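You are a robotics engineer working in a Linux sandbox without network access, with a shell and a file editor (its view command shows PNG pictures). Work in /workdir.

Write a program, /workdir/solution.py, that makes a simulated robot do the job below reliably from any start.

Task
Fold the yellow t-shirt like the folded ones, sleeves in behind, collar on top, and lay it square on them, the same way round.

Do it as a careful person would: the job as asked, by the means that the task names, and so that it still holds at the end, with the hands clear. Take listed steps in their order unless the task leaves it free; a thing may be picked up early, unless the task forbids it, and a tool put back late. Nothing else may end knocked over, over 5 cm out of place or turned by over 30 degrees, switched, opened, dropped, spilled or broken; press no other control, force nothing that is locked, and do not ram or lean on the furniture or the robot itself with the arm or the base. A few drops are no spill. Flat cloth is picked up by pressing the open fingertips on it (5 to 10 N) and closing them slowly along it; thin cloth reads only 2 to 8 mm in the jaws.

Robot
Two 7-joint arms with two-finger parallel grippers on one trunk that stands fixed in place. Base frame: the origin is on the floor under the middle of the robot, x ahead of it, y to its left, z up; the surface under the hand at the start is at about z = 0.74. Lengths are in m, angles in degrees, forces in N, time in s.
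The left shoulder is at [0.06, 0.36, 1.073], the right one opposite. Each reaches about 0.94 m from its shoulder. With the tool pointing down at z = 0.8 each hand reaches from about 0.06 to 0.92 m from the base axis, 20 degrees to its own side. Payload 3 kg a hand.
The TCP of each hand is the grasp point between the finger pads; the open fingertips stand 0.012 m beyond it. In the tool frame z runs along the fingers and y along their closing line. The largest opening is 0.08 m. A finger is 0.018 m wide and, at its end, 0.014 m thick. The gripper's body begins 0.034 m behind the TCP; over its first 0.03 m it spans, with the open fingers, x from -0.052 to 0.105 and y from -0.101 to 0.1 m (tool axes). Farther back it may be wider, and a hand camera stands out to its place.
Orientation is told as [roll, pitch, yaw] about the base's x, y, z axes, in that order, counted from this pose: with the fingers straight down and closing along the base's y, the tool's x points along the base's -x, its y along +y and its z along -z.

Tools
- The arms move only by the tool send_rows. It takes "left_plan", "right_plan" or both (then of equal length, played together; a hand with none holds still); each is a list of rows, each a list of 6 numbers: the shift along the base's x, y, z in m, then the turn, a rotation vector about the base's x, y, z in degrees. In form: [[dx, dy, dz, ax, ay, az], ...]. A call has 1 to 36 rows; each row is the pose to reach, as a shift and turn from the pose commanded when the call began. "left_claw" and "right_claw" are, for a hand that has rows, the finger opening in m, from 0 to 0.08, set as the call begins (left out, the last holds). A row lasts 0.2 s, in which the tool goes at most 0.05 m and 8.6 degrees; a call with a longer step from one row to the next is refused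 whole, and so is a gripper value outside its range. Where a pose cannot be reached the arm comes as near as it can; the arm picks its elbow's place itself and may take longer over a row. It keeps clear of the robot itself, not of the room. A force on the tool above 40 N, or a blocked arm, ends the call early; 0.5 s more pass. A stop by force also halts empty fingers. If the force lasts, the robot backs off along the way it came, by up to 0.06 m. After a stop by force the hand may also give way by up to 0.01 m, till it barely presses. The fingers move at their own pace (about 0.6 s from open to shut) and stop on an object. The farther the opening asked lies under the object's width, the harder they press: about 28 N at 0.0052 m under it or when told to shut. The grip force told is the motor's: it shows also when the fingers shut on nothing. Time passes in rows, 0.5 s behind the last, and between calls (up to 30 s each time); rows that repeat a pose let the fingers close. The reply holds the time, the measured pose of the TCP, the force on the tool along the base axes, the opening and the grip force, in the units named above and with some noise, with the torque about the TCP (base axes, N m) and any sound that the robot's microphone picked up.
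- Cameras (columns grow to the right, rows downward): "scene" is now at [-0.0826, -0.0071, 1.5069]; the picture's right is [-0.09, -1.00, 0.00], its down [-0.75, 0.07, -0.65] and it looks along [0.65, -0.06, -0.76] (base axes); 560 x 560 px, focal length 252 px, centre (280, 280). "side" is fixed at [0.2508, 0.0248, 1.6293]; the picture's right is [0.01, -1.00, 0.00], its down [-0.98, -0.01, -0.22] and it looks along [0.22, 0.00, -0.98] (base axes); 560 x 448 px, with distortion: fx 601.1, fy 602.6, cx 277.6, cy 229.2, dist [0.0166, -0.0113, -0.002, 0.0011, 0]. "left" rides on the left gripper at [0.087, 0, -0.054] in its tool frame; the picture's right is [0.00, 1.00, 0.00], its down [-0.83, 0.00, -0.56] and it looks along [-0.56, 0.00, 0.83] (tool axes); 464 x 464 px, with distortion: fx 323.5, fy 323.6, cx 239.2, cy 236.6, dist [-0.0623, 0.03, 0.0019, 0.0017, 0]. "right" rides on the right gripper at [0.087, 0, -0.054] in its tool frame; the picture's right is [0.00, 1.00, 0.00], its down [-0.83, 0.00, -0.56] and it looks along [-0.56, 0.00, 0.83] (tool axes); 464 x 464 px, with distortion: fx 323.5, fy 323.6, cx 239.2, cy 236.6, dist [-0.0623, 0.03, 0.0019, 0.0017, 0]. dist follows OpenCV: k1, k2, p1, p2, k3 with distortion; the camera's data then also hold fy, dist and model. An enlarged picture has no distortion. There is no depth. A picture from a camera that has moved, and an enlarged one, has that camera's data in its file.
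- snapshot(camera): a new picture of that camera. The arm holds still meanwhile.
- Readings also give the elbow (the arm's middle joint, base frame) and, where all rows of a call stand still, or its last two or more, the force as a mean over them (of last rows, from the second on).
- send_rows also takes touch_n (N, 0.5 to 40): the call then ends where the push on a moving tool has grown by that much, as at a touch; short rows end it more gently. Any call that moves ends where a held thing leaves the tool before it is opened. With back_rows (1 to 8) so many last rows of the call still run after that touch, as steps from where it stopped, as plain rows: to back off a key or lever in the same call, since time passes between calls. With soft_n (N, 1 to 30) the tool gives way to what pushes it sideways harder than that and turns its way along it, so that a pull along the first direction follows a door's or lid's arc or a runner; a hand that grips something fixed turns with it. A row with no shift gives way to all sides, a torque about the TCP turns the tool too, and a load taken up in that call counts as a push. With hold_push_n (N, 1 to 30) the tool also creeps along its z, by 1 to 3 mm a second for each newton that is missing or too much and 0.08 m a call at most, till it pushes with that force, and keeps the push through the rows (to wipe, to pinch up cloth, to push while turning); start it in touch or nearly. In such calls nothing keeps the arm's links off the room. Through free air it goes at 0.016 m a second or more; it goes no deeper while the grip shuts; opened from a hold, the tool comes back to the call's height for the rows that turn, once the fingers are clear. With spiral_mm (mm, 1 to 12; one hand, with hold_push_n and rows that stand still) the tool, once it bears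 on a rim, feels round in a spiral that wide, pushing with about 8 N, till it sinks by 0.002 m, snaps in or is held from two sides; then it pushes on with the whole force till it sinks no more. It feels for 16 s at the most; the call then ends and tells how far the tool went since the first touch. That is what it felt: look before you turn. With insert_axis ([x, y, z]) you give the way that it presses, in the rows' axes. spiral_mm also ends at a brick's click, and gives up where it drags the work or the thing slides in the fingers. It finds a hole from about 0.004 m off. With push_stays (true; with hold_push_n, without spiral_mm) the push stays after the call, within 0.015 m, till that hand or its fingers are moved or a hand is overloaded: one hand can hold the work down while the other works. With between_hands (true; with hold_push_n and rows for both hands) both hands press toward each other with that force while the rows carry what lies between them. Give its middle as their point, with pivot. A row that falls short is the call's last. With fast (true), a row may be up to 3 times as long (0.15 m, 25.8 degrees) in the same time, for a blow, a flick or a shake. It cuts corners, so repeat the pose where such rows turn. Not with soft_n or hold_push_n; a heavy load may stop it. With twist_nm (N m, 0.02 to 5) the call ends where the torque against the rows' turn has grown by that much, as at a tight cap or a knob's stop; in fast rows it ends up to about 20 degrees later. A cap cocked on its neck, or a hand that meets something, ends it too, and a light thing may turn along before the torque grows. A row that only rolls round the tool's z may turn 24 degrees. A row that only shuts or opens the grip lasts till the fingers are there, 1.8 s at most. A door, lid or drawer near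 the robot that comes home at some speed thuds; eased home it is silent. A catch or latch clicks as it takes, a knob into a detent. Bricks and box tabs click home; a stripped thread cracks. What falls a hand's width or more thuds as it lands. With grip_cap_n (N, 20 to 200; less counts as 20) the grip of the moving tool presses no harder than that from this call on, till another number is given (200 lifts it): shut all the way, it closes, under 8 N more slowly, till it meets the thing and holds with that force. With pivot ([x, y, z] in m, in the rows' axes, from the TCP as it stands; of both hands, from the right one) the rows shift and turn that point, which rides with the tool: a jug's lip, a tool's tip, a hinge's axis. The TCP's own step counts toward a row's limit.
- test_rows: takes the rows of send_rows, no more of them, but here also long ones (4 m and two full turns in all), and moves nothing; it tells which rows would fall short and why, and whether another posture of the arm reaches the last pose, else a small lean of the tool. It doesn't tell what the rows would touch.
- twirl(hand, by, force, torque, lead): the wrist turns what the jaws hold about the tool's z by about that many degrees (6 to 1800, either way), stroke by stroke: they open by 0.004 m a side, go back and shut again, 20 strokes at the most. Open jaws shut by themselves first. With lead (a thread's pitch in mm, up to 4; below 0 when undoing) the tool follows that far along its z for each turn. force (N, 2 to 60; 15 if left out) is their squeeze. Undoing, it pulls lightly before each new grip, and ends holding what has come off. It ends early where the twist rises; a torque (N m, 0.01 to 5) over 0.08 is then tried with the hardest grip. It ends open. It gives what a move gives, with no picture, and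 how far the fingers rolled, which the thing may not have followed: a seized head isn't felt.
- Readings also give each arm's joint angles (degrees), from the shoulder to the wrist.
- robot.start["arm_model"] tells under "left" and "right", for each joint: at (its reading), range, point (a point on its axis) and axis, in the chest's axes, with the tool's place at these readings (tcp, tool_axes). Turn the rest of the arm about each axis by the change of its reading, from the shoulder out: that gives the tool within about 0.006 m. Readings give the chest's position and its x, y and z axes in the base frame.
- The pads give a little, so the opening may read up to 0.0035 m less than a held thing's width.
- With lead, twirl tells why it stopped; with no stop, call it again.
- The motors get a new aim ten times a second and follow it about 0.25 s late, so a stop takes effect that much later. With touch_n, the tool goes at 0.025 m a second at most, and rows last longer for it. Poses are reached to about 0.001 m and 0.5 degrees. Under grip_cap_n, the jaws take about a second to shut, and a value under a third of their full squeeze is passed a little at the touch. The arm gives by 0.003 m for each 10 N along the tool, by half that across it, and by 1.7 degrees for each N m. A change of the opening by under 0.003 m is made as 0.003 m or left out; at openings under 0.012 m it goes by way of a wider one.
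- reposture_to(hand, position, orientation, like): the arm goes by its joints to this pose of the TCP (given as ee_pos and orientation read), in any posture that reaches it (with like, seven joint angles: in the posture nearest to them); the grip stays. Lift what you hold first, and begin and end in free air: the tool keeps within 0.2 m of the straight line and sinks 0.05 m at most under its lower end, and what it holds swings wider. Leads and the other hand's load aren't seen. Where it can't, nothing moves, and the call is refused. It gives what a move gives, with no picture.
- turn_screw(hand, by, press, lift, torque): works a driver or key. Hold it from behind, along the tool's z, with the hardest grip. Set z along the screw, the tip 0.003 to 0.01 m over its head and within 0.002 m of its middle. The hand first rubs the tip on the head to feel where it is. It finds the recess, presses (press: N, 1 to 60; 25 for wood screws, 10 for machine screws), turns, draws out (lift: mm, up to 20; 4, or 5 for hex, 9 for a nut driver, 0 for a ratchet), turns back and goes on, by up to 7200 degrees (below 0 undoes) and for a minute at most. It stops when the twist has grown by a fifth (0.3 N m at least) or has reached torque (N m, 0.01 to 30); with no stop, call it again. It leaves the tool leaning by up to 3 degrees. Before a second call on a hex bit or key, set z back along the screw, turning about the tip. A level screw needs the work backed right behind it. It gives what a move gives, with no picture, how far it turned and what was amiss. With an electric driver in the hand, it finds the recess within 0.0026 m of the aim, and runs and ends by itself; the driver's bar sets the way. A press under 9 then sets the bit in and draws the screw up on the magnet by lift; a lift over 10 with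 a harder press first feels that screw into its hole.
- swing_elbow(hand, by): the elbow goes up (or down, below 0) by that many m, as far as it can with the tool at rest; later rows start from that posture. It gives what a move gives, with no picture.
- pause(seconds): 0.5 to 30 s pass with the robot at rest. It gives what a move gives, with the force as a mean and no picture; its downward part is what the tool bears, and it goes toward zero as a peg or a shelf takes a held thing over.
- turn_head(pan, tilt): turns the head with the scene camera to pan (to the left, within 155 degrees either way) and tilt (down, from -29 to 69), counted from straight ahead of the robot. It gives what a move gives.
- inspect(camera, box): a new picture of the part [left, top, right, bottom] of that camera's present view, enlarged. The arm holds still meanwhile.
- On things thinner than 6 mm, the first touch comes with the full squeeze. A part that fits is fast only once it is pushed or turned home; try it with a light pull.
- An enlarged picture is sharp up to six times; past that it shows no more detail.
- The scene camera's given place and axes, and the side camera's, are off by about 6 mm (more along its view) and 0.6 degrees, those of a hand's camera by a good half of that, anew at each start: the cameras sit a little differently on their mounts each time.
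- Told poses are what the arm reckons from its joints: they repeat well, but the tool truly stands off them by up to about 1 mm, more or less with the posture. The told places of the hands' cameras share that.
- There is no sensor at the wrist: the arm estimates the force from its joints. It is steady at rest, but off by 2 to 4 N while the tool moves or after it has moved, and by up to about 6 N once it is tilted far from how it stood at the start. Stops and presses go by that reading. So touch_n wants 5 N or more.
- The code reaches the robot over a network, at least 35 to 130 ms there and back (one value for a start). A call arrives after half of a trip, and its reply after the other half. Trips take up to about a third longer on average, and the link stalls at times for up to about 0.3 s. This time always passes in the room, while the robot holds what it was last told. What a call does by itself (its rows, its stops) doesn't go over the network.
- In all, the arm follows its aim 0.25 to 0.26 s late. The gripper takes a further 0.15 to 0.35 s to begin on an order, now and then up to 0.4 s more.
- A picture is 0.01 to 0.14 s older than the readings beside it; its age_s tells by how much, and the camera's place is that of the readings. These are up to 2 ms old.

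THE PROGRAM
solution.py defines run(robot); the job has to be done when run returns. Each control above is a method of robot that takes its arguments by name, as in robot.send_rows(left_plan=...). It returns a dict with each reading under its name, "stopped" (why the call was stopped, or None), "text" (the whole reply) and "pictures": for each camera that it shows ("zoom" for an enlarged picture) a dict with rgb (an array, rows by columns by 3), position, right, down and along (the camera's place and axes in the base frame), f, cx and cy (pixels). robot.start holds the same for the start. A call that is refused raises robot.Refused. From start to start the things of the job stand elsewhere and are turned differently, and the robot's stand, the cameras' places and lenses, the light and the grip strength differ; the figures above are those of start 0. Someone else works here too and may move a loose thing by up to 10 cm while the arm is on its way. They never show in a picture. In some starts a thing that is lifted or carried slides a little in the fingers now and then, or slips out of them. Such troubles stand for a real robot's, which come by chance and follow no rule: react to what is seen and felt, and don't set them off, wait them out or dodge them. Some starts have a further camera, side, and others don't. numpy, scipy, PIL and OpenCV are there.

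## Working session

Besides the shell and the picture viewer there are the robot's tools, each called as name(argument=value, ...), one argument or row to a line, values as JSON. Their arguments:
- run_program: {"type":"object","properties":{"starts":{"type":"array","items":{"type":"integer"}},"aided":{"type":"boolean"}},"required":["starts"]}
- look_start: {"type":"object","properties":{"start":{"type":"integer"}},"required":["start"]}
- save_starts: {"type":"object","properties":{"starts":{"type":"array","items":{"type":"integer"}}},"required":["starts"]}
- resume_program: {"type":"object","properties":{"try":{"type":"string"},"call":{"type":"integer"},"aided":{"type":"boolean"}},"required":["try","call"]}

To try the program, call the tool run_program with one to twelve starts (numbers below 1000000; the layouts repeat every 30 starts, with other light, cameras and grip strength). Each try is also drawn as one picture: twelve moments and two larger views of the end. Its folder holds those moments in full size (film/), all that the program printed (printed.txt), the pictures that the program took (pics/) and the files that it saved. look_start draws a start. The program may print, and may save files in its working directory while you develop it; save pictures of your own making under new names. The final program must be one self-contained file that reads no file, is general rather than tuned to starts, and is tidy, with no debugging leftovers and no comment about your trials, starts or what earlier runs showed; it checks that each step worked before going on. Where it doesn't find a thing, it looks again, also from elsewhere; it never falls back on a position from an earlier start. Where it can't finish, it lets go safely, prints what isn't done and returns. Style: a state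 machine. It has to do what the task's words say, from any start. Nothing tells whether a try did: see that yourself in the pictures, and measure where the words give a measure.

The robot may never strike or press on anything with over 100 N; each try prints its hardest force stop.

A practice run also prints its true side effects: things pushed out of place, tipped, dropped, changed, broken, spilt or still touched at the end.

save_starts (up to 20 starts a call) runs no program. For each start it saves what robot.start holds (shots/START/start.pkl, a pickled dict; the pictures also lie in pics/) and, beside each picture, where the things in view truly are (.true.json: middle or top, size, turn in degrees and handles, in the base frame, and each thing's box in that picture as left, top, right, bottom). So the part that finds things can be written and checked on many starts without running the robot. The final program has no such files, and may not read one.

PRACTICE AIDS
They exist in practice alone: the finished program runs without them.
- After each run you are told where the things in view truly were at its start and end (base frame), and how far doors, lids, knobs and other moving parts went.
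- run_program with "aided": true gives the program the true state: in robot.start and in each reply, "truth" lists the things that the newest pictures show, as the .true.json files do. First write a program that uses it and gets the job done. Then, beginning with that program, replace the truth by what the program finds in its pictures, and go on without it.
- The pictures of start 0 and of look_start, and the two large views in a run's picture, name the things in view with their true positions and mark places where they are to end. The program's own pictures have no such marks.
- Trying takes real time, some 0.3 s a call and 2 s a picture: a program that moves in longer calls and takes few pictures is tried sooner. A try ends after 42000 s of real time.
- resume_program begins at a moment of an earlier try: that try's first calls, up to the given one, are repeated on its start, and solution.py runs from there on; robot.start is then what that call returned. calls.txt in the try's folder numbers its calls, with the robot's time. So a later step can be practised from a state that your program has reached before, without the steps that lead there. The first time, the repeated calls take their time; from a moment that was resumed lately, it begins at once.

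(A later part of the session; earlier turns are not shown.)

View /workdir/pics/m.png

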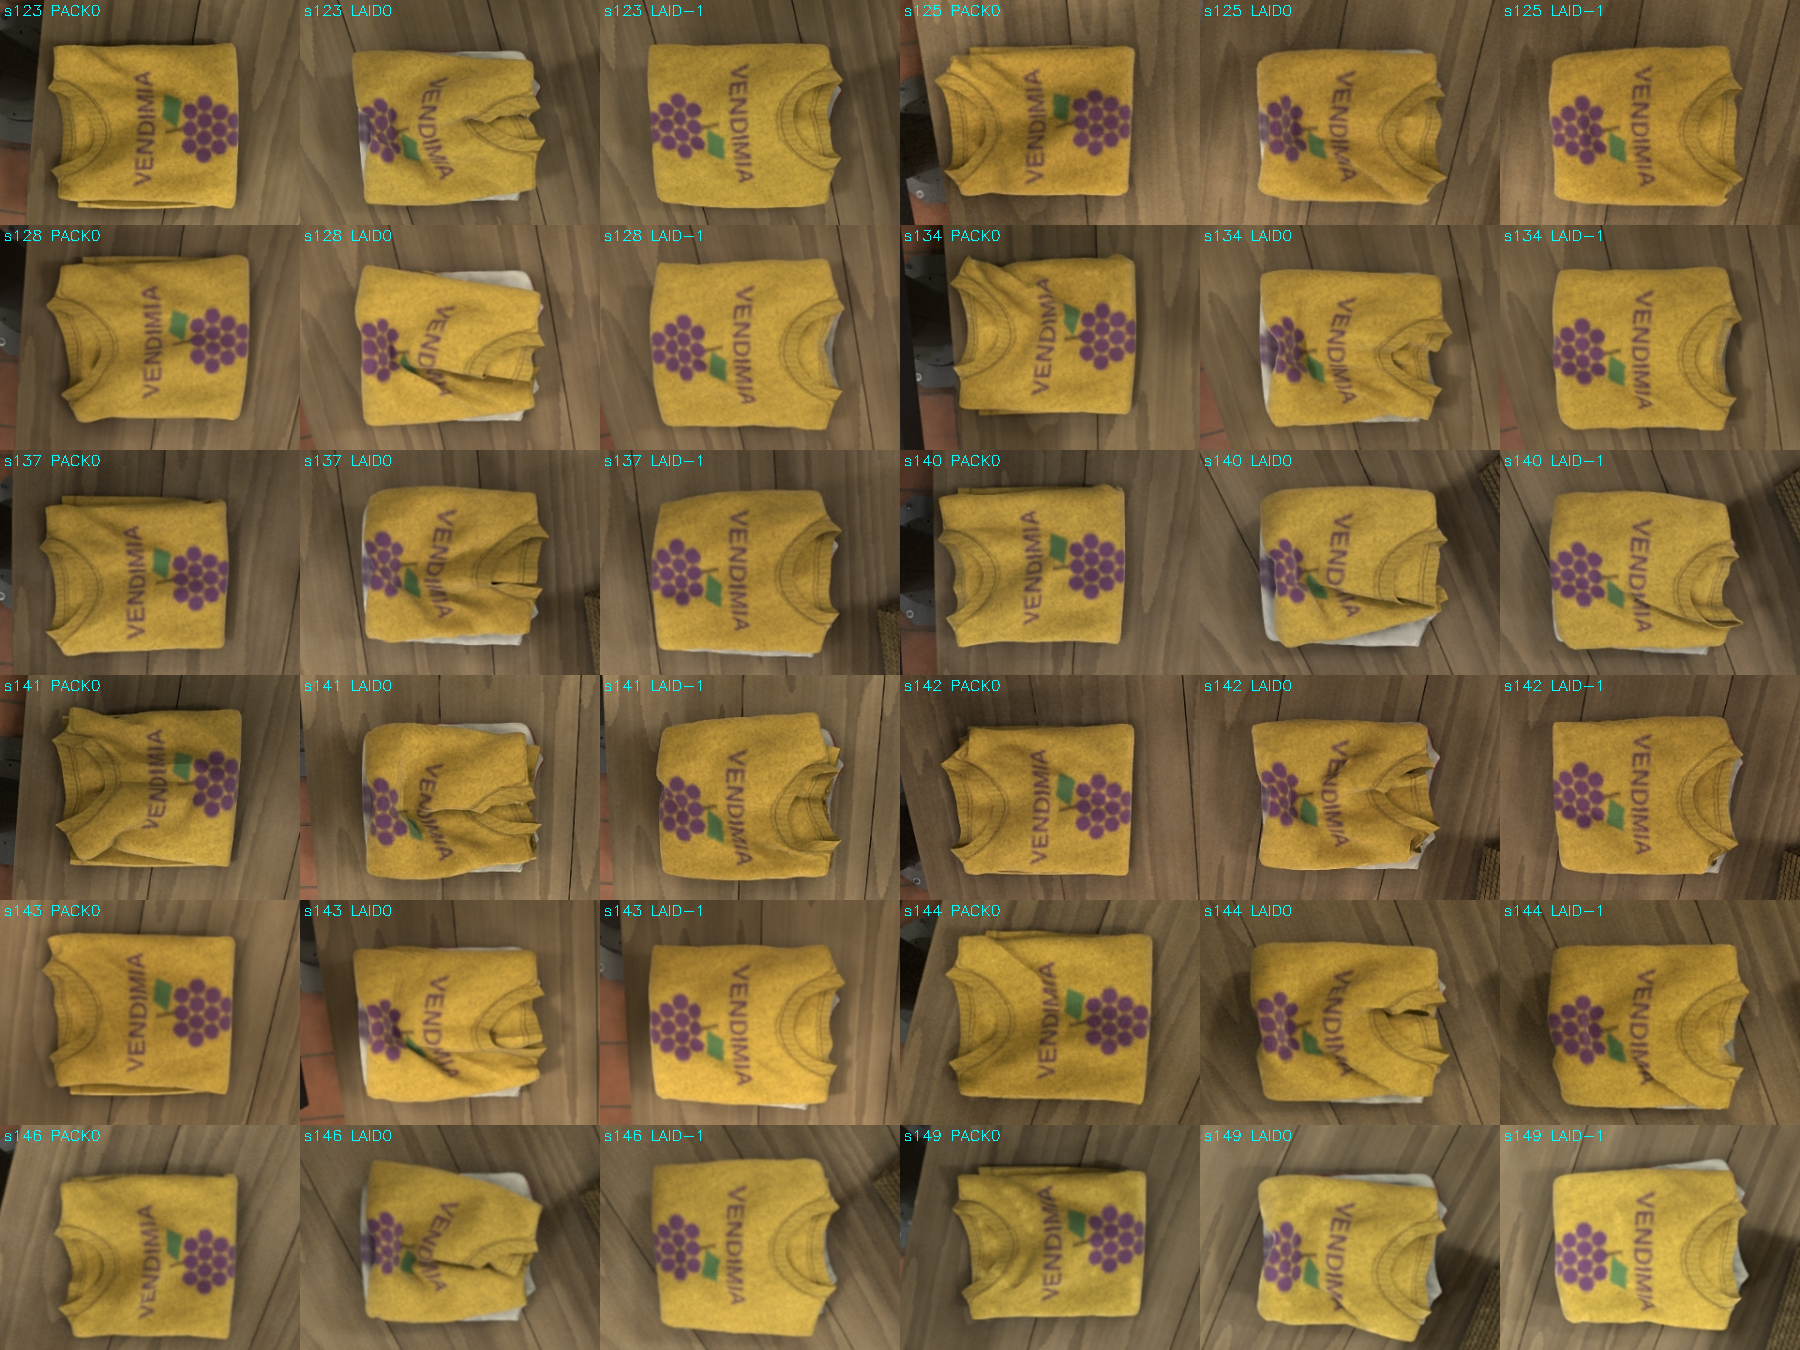

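```bash
cd /workdir; grep -H '!!' runs/027*/log.txt; echo; grep -H -c SHORT runs/027*/log.txt; wc -l dev/*.py
```

```text
runs/027_start123/log.txt:#56 send t=88.0 w=1072 | l [0.362,0.159,0.854] [-5,-12,-80] Fz=-1.5 gap=23.8 g=0 E=[0.17,0.43,1.37] | r [0.372,-0.237,0.855] [5,-12,97] Fz=0.9 gap=24.1 g=0 E=[0.1,-0.33,1.39] !! stopped in row 7 (left hand): the arm was blocked (forearm on something outside); the commanded pose is now the measured one
runs/027_start134/log.txt:#56 send t=99.1 w=1177 | l [0.311,0.124,0.851] [-4,-12,-91] Fz=-2.0 gap=24.0 g=0 E=[0.19,0.45,1.36] | r [0.31,-0.214,0.851] [5,-12,87] Fz=1.1 gap=23.7 g=0 E=[0.25,-0.46,1.32] !! stopped in row 5 (left hand): the arm was blocked (forearm on something outside); the commanded pose is now the measured one
runs/027_start140/log.txt:#56 send t=98.0 w=1194 | l [0.288,0.135,0.848] [-5,-12,-87] Fz=0.4 gap=24.4 g=0 E=[0.17,0.43,1.37] | r [0.297,-0.164,0.85] [6,-12,92] Fz=0.0 gap=23.5 g=0 E=[0.1,-0.37,1.4] !! stopped in row 4 (left hand): the arm was blocked (forearm on something outside); the commanded pose is now the measured one
runs/027_start149/log.txt:#56 send t=97.3 w=1278 | l [0.349,0.149,0.854] [-5,-12,-74] Fz=-1.1 gap=24.0 g=0 E=[0.17,0.43,1.37] | r [0.368,-0.234,0.854] [5,-12,104] Fz=0.1 gap=24.0 g=0 E=[0.1,-0.33,1.4] !! stopped in row 8 (left hand): the arm was blocked (forearm on something outside); the commanded pose is now the measured one

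runs/027_start123/log.txt:1
runs/027_start125/log.txt:0
runs/027_start128/log.txt:0
runs/027_start134/log.txt:1
runs/027_start137/log.txt:0
runs/027_start140/log.txt:1
runs/027_start141/log.txt:6
runs/027_start142/log.txt:1
runs/027_start143/log.txt:0
runs/027_start144/log.txt:2
runs/027_start146/log.txt:1
runs/027_start149/log.txt:1
    16 dev/_r.py
   118 dev/act.py
   468 dev/core.py
    16 dev/e1.py
     7 dev/e10.py
     2 dev/e11.py
    26 dev/e12.py
    26 dev/e2.py
    12 dev/e3.py
    23 dev/e4.py
    23 dev/e5.py
    29 dev/e6.py
    31 dev/e7.py
     7 dev/e8.py
    14 dev/e9.py
    24 dev/fold.py
    81 dev/harness.py
   520 dev/job.py
    79 dev/lib.py
     4 dev/main.py
    62 dev/mock.py
    11 dev/mont.py
    13 dev/pick.py
    96 dev/pile.py
    32 dev/r1.py
    18 dev/r2.py
    16 dev/r3.py
    16 dev/shots.py
     9 dev/sides.py
     9 dev/t1.py
    24 dev/t2.py
     8 dev/t3.py
     8 dev/t4.py
    12 dev/t5.py
    12 dev/t6.py
    23 dev/t7.py
    17 dev/t8.py
    17 dev/tops.py
    18 dev/util.py
  1947 total
```

```bash
cd /workdir; cat dev/core.py
```

```text
"""Fold the yellow t-shirt and lay it square on the pile of folded ones."""

from collections import Counter

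import cv2
import numpy as np
from scipy import ndimage
from scipy.spatial import cKDTree
from scipy.spatial.transform import Rotation

HANDS = ("left", "right")
SIDE = {"left": 1, "right": -1}
PARK = {"left": (0.53, 0.30, 1.03), "right": (0.53, -0.30, 1.03)}
SHOULDER = {"left": (0.06, 0.36), "right": (0.06, -0.36)}
ROOM, REACH = 0.31, 0.81        # nearest and farthest easy place of an upright hand, level from its shoulder
WRIST = 0.21                    # from the TCP back to the wrist
WORK_X, WORK_Y = (0.15, 1.0), (-0.95, 0.65)
TABLE = 0.74                    # height of the table top
TIP = 0.012                     # the fingertips stand this far beyond the TCP
CLOTH = 0.004                   # top of the flat shirt over the table

PRESS = 7.0                     # push of the open fingertips on cloth to be pinched, N
PAT = 12.0                      # push that flattens the folded shirt, N
SIDE_BITE = 0.031               # finger openings for a side, a shoulder and the folded shirt
SHOULDER_BITE = 0.034
CARRY_BITE = 0.07
WIDE_OPEN = 0.08
THIN = (0.0009, 0.005)          # what the jaws read on a sound pinch of an edge, and of the folded shirt
THICK = (0.003, 0.016)
GATHERED = 0.026                # of the carried shirt's bite stays taken up in its fold
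RUN_UP = 0.06                   # the laying starts this far beyond the pile's collar end
OVERHANG = 0.02                 # the collar is laid this far beyond the hem
TOLERANCE = 0.025               # allowed difference from the pile's size and edges
STICKING_OUT = 0.015            # allowed for anything beyond the folded shirt's rectangle
MOST_VISITS = 8                 # of any one state


class Trouble(Exception):
    """A step did not work."""


# ---------------------------------------------------------------- geometry

def heading(angle):
    return np.array([np.cos(np.radians(angle)), np.sin(np.radians(angle))])


def bearing(vector):
    return float(np.degrees(np.arctan2(vector[1], vector[0])))


def wrap(angle):
    return (angle + 180.0) % 360.0 - 180.0


class Frame:
    """Axes on the table: u toward a garment's collar, v to the left of that."""

    def __init__(self, origin=(0.0, 0.0), angle=0.0):
        self.origin, self.angle = np.array(origin, float), float(angle)
        self.axes = np.array([heading(angle), heading(angle + 90)])

    def world(self, uv):
        return self.origin + np.asarray(uv, float) @ self.axes

    def local(self, xy):
        return (np.asarray(xy, float) - self.origin) @ self.axes.T

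    def moved(self, uv=(0.0, 0.0), turn=0.0):
        return Frame(self.world(uv), self.angle + turn)


def leaning(lean, toward):
    """The turn that swings the fingertips toward a compass direction."""
    return Rotation.from_rotvec(np.radians(lean) * np.append(heading(toward - 90), 0.0))


def pose(xy, z, yaw=0.0, lean=0.0, toward=0.0):
    """TCP pose: turned by yaw, the fingertips leaning toward a compass direction."""
    return np.array([xy[0], xy[1], z], float), leaning(lean, toward) * Rotation.from_euler("z", yaw, degrees=True)


def roomy_pose(xy, z, yaw):
    """A pose of the right hand, whose wrist leans away from the shoulder where it would be cramped."""
    inward = SHOULDER["right"] - np.asarray(xy)
    return pose(xy, z, yaw, np.degrees(max(0.0, ROOM - np.linalg.norm(inward)) / WRIST), bearing(inward))


def view_pose(xy, z, yaw):
    """The hand pose that puts its camera at this place, looking down past the fingers."""
    return pose(np.asarray(xy) + 0.059 * heading(yaw), z - 0.084, yaw, 23, yaw + 180)


def area_and_middle(outline):
    m = cv2.moments((outline * 1000).astype(np.float32))
    return m["m00"] / 1e6, np.array([m["m10"], m["m01"]]) / m["m00"] / 1000


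def hull(outline):
    """The convex hull of an outline, as closely spaced points."""
    corners = cv2.convexHull(outline.astype(np.float32))[:, 0].astype(float)
    return np.vstack([np.linspace(a, b, 2 + int(np.linalg.norm(b - a) / 0.001))
                      for a, b in zip(corners, np.roll(corners, -1, 0))])


def band(points, axis, low, high):
    """The points whose coordinate on this axis lies between two bounds."""
    low, high = sorted((low, high))
    chosen = points[(points[:, axis] >= low) & (points[:, axis] <= high)]
    if len(chosen) < 4:
        raise Trouble("the cloth's outline is not as expected")
    return chosen


def edge(points, axis, sign, low, high):
    """Place of an outline's edge on one side of an axis, averaged over a stretch of the other."""
    cuts = np.linspace(low, high, max(2, int(abs(high - low) / 0.01) + 1))
    return sign * float(np.median([(sign * band(points, 1 - axis, a, b)[:, axis]).max()
                                   for a, b in zip(cuts, cuts[1:])]))


class Grid:
    """A raster over a level plane, along the axes of a frame."""

    def __init__(self, frame, u_range, v_range, step):
        self.frame, self.step = frame, step
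        self.corner = np.array([u_range[0], v_range[0]])
        u, v = np.meshgrid(np.arange(*u_range, step), np.arange(*v_range, step), indexing="ij")
        self.xy = frame.world(np.dstack([u, v]))

    def fill(self, outline):
        cells = (self.frame.local(outline) - self.corner) / self.step
        mask = np.zeros(self.xy.shape[:2], np.uint8)
        cv2.fillPoly(mask, [np.round(cells[:, ::-1] * 16).astype(np.int32)], 1, shift=4)
        return mask > 0

    def outline(self, mask):
        contours, _ = cv2.findContours(mask.astype(np.uint8), cv2.RETR_EXTERNAL, cv2.CHAIN_APPROX_NONE)
        cells = max(contours, key=cv2.contourArea)[:, 0, ::-1]
        return self.frame.world(self.corner + cells * self.step)


def overlap(first, second):
    """Shared part of the area that two outlines cover."""
    both = np.vstack([first, second])
    low, high = both.min(0) - 0.01, both.max(0) + 0.01
    grid = Grid(Frame(), (low[0], high[0]), (low[1], high[1]), 0.004)
    a, b = grid.fill(first), grid.fill(second)
    return (a & b).sum() / max((a | b).sum(), 1)


def snap_to(points, outline, frame):
    """Refine a frame so that model points given in it lie on an outline."""
    tree = cKDTree(outline)
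    for reach in np.geomspace(0.03, 0.004, 40):
        placed = frame.world(points)
        distance, index = tree.query(placed)
        weight = 1 / (1 + (distance / reach) ** 2) ** 2
        mean_model = np.average(points, 0, weight)
        mean_seen = np.average(outline[index], 0, weight)
        a, b = (points - mean_model) * weight[:, None], outline[index] - mean_seen
        angle = bearing([(a * b).sum(), (a[:, 0] * b[:, 1] - a[:, 1] * b[:, 0]).sum()])
        frame = Frame(mean_seen, angle).moved(-mean_model)
    return frame


def lay_over(model, outline, angles):
    """The frame, among these angles, in which a model outline best covers a seen one."""
    middle_model, middle_seen = area_and_middle(model)[1], area_and_middle(outline)[1]
    frames = [Frame(middle_seen, angle).moved(-middle_model) for angle in angles]
    return max(frames, key=lambda frame: overlap(frame.world(model), outline))


# ---------------------------------------------------------------- pictures

def project(picture, points):
    offset = np.asarray(points, float) - picture["position"]
    depth = np.maximum(offset @ picture["along"], 1e-3)
    x, y = offset @ picture["right"] / depth, offset @ picture["down"] / depth
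    if picture.get("dist") is not None:
        k1, k2, p1, p2, k3 = picture["dist"]
        x, y = np.clip(x, -1.5, 1.5), np.clip(y, -1.5, 1.5)
        r = x * x + y * y
        gain = 1 + r * (k1 + r * (k2 + r * k3))
        x, y = (x * gain + 2 * p1 * x * y + p2 * (r + 2 * x * x),
                y * gain + p1 * (r + 2 * y * y) + 2 * p2 * x * y)
    return picture["cx"] + picture["f"] * x, picture["cy"] + picture.get("fy", picture["f"]) * y


def top_view(picture, grid, z):
    """The picture redrawn on a grid at height z, and where it shows that plane."""
    col, row = project(picture, np.dstack([grid.xy, np.full(grid.xy.shape[:2], z)]))
    rows, cols = picture["rgb"].shape[:2]
    seen = (col >= 1) & (col < cols - 2) & (row >= 1) & (row < picture.get("last_row", rows - 2))
    smooth = cv2.GaussianBlur(picture["rgb"].astype(np.float32), (0, 0), 0.8)
    col, row = (np.clip(a, -2, 4000).astype(np.float32) for a in (col, row))
    return cv2.remap(smooth, col, row, cv2.INTER_LINEAR), seen


def yellowness(rgb):
    return (np.minimum(rgb[..., 0], rgb[..., 1]) - rgb[..., 2]) / (rgb[..., :2].max(-1) + 2)


def blue_share(rgb):
    return (rgb[..., 2] + 0.5) / (rgb.sum(-1) + 2)


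def yellow_mask(rgb, seen):
    """Where the yellow cloth is; the limit lies between its own hue and the wood's."""
    hue = yellowness(rgb)
    sure = seen & (hue > 0.36)
    if sure.sum() < 50:
        return np.zeros_like(seen)
    cloth = np.median(hue[sure])
    around = seen & (hue < cloth - 0.13) & (hue > 0.05)
    wood = np.median(hue[around]) if around.sum() > 50 else cloth - 0.22
    return ndimage.binary_opening(seen & (hue > 0.58 * cloth + 0.42 * wood), iterations=2)


def largest(mask):
    labels, count = ndimage.label(mask)
    if count == 0:
        return mask
    return ndimage.binary_fill_holes(labels == 1 + np.argmax(np.bincount(labels.ravel())[1:]))


def yellow_outline(picture, z, step=0.002):
    """Outline of the shirt in the base frame, or None where it is not wholly in view."""
    grid = Grid(Frame(), WORK_X, WORK_Y, step)
    rgb, seen = top_view(picture, grid, z)
    mask = largest(ndimage.binary_closing(yellow_mask(rgb, seen), iterations=2))
    if mask.sum() * step ** 2 < 0.015 or (ndimage.binary_dilation(mask, iterations=2) & ~seen).any():
        return None
    return grid.outline(mask)


def fingertip_pixel(picture, gap):
    """The pixel midway between the near edges of the two fingertips, or None."""
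    rgb = cv2.GaussianBlur(picture["rgb"].astype(np.float32), (0, 0), 1.2)
    reach = picture["f"] * (gap / 2 + 0.022) / 0.098
    top, left = int(picture["cy"] + 0.17 * picture["f"]), int(picture["cx"] - reach)
    part = rgb[top:top + int(0.23 * picture["f"]), max(left, 0):int(picture["cx"] + reach)]
    share = blue_share(part)
    behind, fingers = np.percentile(share[:6], 90), np.percentile(share[-12:], 85)
    if fingers - behind < 0.035:
        return None
    labels, count = ndimage.label(ndimage.binary_opening(share > (behind + fingers) / 2, iterations=2))
    tips = []
    for label in 1 + np.argsort(np.bincount(labels.ravel())[1:])[::-1][:2]:
        rows, cols = np.nonzero(labels == label)
        tip = np.percentile(rows, 2)
        tips.append((cols[(rows > tip + 3) & (rows < tip + 14)].mean() if len(rows) > 500 else np.nan, tip))
    if count < 2 or np.isnan(tips).any():
        return None
    apart = abs(tips[0][0] - tips[1][0]) * 0.098 / picture["f"]
    if abs(tips[0][1] - tips[1][1]) > 5 or abs(apart - gap - 0.013) > 0.007:
        return None
    return np.mean(tips, 0) + [max(left, 0), top]


def shift_between(outline, picture, xy, z, folded):
    """How far the cloth around a point lies off an outline, and how well the two then agree.

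    A folded shirt shows its print, so it is taken as the convex hull of its yellow parts.
    """
    step, reach, half = 0.001, 0.045, 0.115 if folded else 0.075
    near = Grid(Frame(xy), (-half, half), (-half, half), step)
    wide = Grid(Frame(xy), (-half - reach, half + reach), (-half - reach, half + reach), step)
    rgb, seen = top_view(picture, near, z)
    cloth = yellow_mask(rgb, seen)
    if folded and cloth.any():
        cloth = near.fill(hull(near.xy[cloth]))
    seen &= cloth | ~ndimage.binary_dilation(yellowness(rgb) < 0.04, iterations=6)
    shown = np.where(cloth, 1.0, -1.0) * seen
    expected = np.where(wide.fill(outline), 1.0, -1.0)
    score = cv2.matchTemplate(expected.astype(np.float32), shown.astype(np.float32), cv2.TM_CCORR)
    score /= max(seen.sum(), 1)
    shifts = reach - step * np.moveaxis(np.indices(score.shape), 0, -1)
    best = np.unravel_index(np.argmax(score - 10 * (shifts ** 2).sum(-1)), score.shape)
    return shifts[best], (1 + float(score[best])) / 2


def track(before, frame, after, z):
    """Where the folded shirt that one picture shows at a frame lies in a later one.

    Only edges and print are compared, so that an arm or a shadow over a part of it does not count.
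    """
    def detail(picture, turn, half):
        light = np.log(top_view(picture, Grid(frame.moved(turn=-turn), *zip(-half, half), step), z)[0] + 10)
        return cv2.GaussianBlur(light, (0, 0), 1.5) - cv2.GaussianBlur(light, (0, 0), 4)

    step, reach, half = 0.002, 0.12, np.array([0.13, 0.11])
    scene = detail(after, 0, half + reach)
    scores = {turn: cv2.matchTemplate(scene, detail(before, turn, half), cv2.TM_CCOEFF_NORMED)
              for turn in range(-36, 37, 2)}
    turn = max(scores, key=lambda turn: scores[turn].max())
    _, best, _, cell = cv2.minMaxLoc(scores[turn])
    unmoved = scores[0][round(reach / step), round(reach / step)]
    return frame.moved(step * np.array(cell[::-1]) - reach, turn) if best > max(0.3, 2 * unmoved) else frame


# ---------------------------------------------------------------- the robot

class Rig:
    """The robot's arms and cameras, in base-frame poses."""

    def __init__(self, robot):
        self.robot, self.now = robot, robot.start
        self.upright = {hand: list(robot.start[hand + "_joint angles"]) for hand in HANDS}
        self.lens_shifts = {hand: [] for hand in HANDS}
        self.head = None

    def place(self, hand):
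        return np.array(self.now[hand + "_ee_pos"], float)

    def turn(self, hand):
        return Rotation.from_euler("xyz", self.now[hand + "_orientation"], degrees=True)

    def gap(self, hand):
        return self.now[hand + "_finger_gap"]

    def holds(self, hand):
        return THIN[0] < self.gap(hand) < THICK[1]

    def raised(self, hand, by):
        return self.place(hand) + [0, 0, by], self.turn(hand)

    def steps(self, paths, stride):
        """Cut paths of equally many poses into rows that the hands play together."""
        at = {hand: (self.place(hand), self.turn(hand)) for hand in paths}
        steps = []
        for goals in zip(*paths.values()):
            legs = {hand: (goal[0] - at[hand][0], (goal[1] * at[hand][1].inv()).as_rotvec())
                    for hand, goal in zip(paths, goals)}
            count = int(np.ceil(max(max(np.linalg.norm(shift) / stride, np.degrees(np.linalg.norm(turn)) / 7.5, 1)
                                    for shift, turn in legs.values())))
            steps += [{hand: (at[hand][0] + shift * part, Rotation.from_rotvec(turn * part) * at[hand][1])
                       for hand, (shift, turn) in legs.items()} for part in np.arange(1, count + 1) / count]
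            at = dict(zip(paths, goals))
        return steps

    def plans(self, steps):
        return {hand + "_plan": [[*map(float, step[hand][0] - self.place(hand)),
                                  *map(float, (step[hand][1] * self.turn(hand).inv()).as_rotvec(degrees=True))]
                                 for step in steps] for hand in steps[0]}

    def follow(self, paths, stride=0.045, claws=None, within=0.008):
        """Move along paths; tells whether the hands got to their ends."""
        steps = self.steps(paths, stride)
        extra = {hand + "_claw": float(gap) for hand, gap in (claws or {}).items()}
        for first in range(0, len(steps), 36):
            part = steps[first:first + 36]
            self.now = self.robot.send_rows(**self.plans(part), **extra)
            extra = {}
            if self.now["stopped"] or any(np.linalg.norm(self.place(hand) - part[-1][hand][0]) > within
                                          for hand in paths):
                return False
        return True

    def go(self, goals, stride=0.045, claws=None):
        if not self.follow({hand: [goal] for hand, goal in goals.items()}, stride, claws):
            raise Trouble("a hand did not get where it was sent")

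    def stay(self, hands, rows, claw=None, **options):
        for hand in hands:
            options[hand + "_plan"] = [[0.0] * 6] * rows
            if claw is not None:
                options[hand + "_claw"] = float(claw)
        self.now = self.robot.send_rows(**options)

    def travel(self, hand, goal):
        """Take an empty hand to a pose in free air, with its elbow upright."""
        try:
            self.now = self.robot.reposture_to(hand=hand, position=goal[0].tolist(), like=self.upright[hand],
                                               orientation=goal[1].as_euler("xyz", degrees=True).tolist())
        except self.robot.Refused:
            self.follow({hand: [goal]})

    def park(self):
        """Hands up and apart, so that the head camera sees the table; one that is hindered tries again."""
        for hand in 2 * HANDS:
            if np.linalg.norm(self.place(hand) - PARK[hand]) > 0.01 or self.turn(hand).magnitude() > 0.05:
                self.travel(hand, pose(PARK[hand][:2], PARK[hand][2]))

    def look_down(self, xy, z, yaw):
        """The right hand's picture of the table from a place above it."""
        self.travel("right", view_pose(xy, z, yaw))
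        return self.hand_picture("right", calibrate=True)

    def hand_picture(self, hand, calibrate=False):
        """A hand camera's picture, its place corrected by where it shows the fingertips."""
        picture = dict(self.robot.snapshot(camera=hand)["pictures"][hand])
        for key in ("position", "right", "down", "along"):
            picture[key] = np.array(picture[key], float)
        tips = self.place(hand) + self.turn(hand).apply([-0.009, 0.0, -TIP])
        expected = np.array(project(picture, tips))
        found = fingertip_pixel(picture, self.gap(hand)) if calibrate else None
        if found is not None:
            self.lens_shifts[hand].append((expected - found) * ((tips - picture["position"]) @ picture["along"])
                                          / picture["f"])
        if self.lens_shifts[hand]:
            right, down = np.median(self.lens_shifts[hand], 0)
            picture["position"] = picture["position"] + right * picture["right"] + down * picture["down"]
        picture["last_row"] = expected[1] - 24
        return picture

    def head_picture(self, pan=None):
        """The head camera's picture, after a turn of the head where a pan is given."""
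        if pan is not None:
            self.now = self.robot.turn_head(pan=pan, tilt=52)
        self.head = self.robot.snapshot(camera="scene")["pictures"]["scene"]
        return self.head

    def head_zoom(self, around):
        """The head camera's picture, enlarged on an outline and its surroundings."""
        col, row = project(self.head, np.c_[around, np.full(len(around), TABLE)])
        half = max(np.ptp(col), np.ptp(row)) / 2 + 0.14 * self.head["f"]
        middle = np.array([col.min() + col.max(), row.min() + row.max()]) / 2
        size = np.array(self.head["rgb"].shape[1::-1])
        box = [*np.maximum(middle - half, 0), *np.minimum(middle + half, size)]
        return self.robot.inspect(camera="scene", box=[int(value) for value in box])["pictures"]["zoom"]


# ---------------------------------------------------------------- the shirt

class Shirt:
    """The open shirt's outline and measures, in a frame at the middle of its hem."""

    def __init__(self, outline):
        middle = area_and_middle(outline)[1]

        def symmetry(angle):
            frame = Frame(middle, angle)
            return overlap(outline, frame.world(frame.local(outline) * [1, -1]))

        angle = max(np.arange(-90, 90, 4.0), key=symmetry)
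        angle = max(angle + np.arange(-3, 3.1, 0.5), key=symmetry)
        self.symmetry = symmetry(angle)
        points = Frame(middle, angle).local(outline)
        sleeves_ahead = points[np.argmax(np.abs(points[:, 1])), 0] > 0
        frame = Frame(middle, angle if sleeves_ahead else wrap(angle + 180))
        self.frame = frame.moved((edge(frame.local(outline), 0, -1, -0.08, 0.08), 0))
        self.points = points = self.frame.local(outline)
        self.length = points[:, 0].max()
        self.body = {side: edge(points, 1, side, 0.02, 0.08) for side in (1, -1)}
        self.cuff, self.seam = {}, {}
        for side in (1, -1):
            tip = points[np.argmax(side * points[:, 1])]
            top = band(points[points[:, 0] > tip[0]], 1, tip[1] - side * 0.012, tip[1] - side * 0.08)
            line = np.polyfit(top[:, 1], top[:, 0], 1)
            self.cuff[side] = np.array([np.polyval(line, tip[1]), tip[1]])
            self.seam[side] = heading(bearing([-side * line[0], -side]))

    def is_open(self):
        return (self.symmetry > 0.93 and all(side * (self.cuff[side][1] - self.body[side]) > 0.04
                                             and self.seam[side][0] > 0.1 for side in (1, -1)))

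    def silhouette(self, folds):
        """The outline with the sides folded in along the lines v = folds[side]."""
        return np.c_[self.points[:, 0], np.clip(self.points[:, 1], folds.get(-1, -1), folds.get(1, 1))]

    def locate(self, outline, folds):
        """Find the shirt's frame again in a new outline; tells how well the outline fits."""
        model = self.silhouette(folds)
        frame = lay_over(model, outline, self.frame.angle + np.arange(-45, 46, 3))
        free = (self.points[:, 1] > folds.get(-1, -1) + 0.03) & (self.points[:, 1] < folds.get(1, 1) - 0.03)
        self.frame = snap_to(self.points[free], outline, frame)
        return overlap(self.frame.world(model), outline)
```

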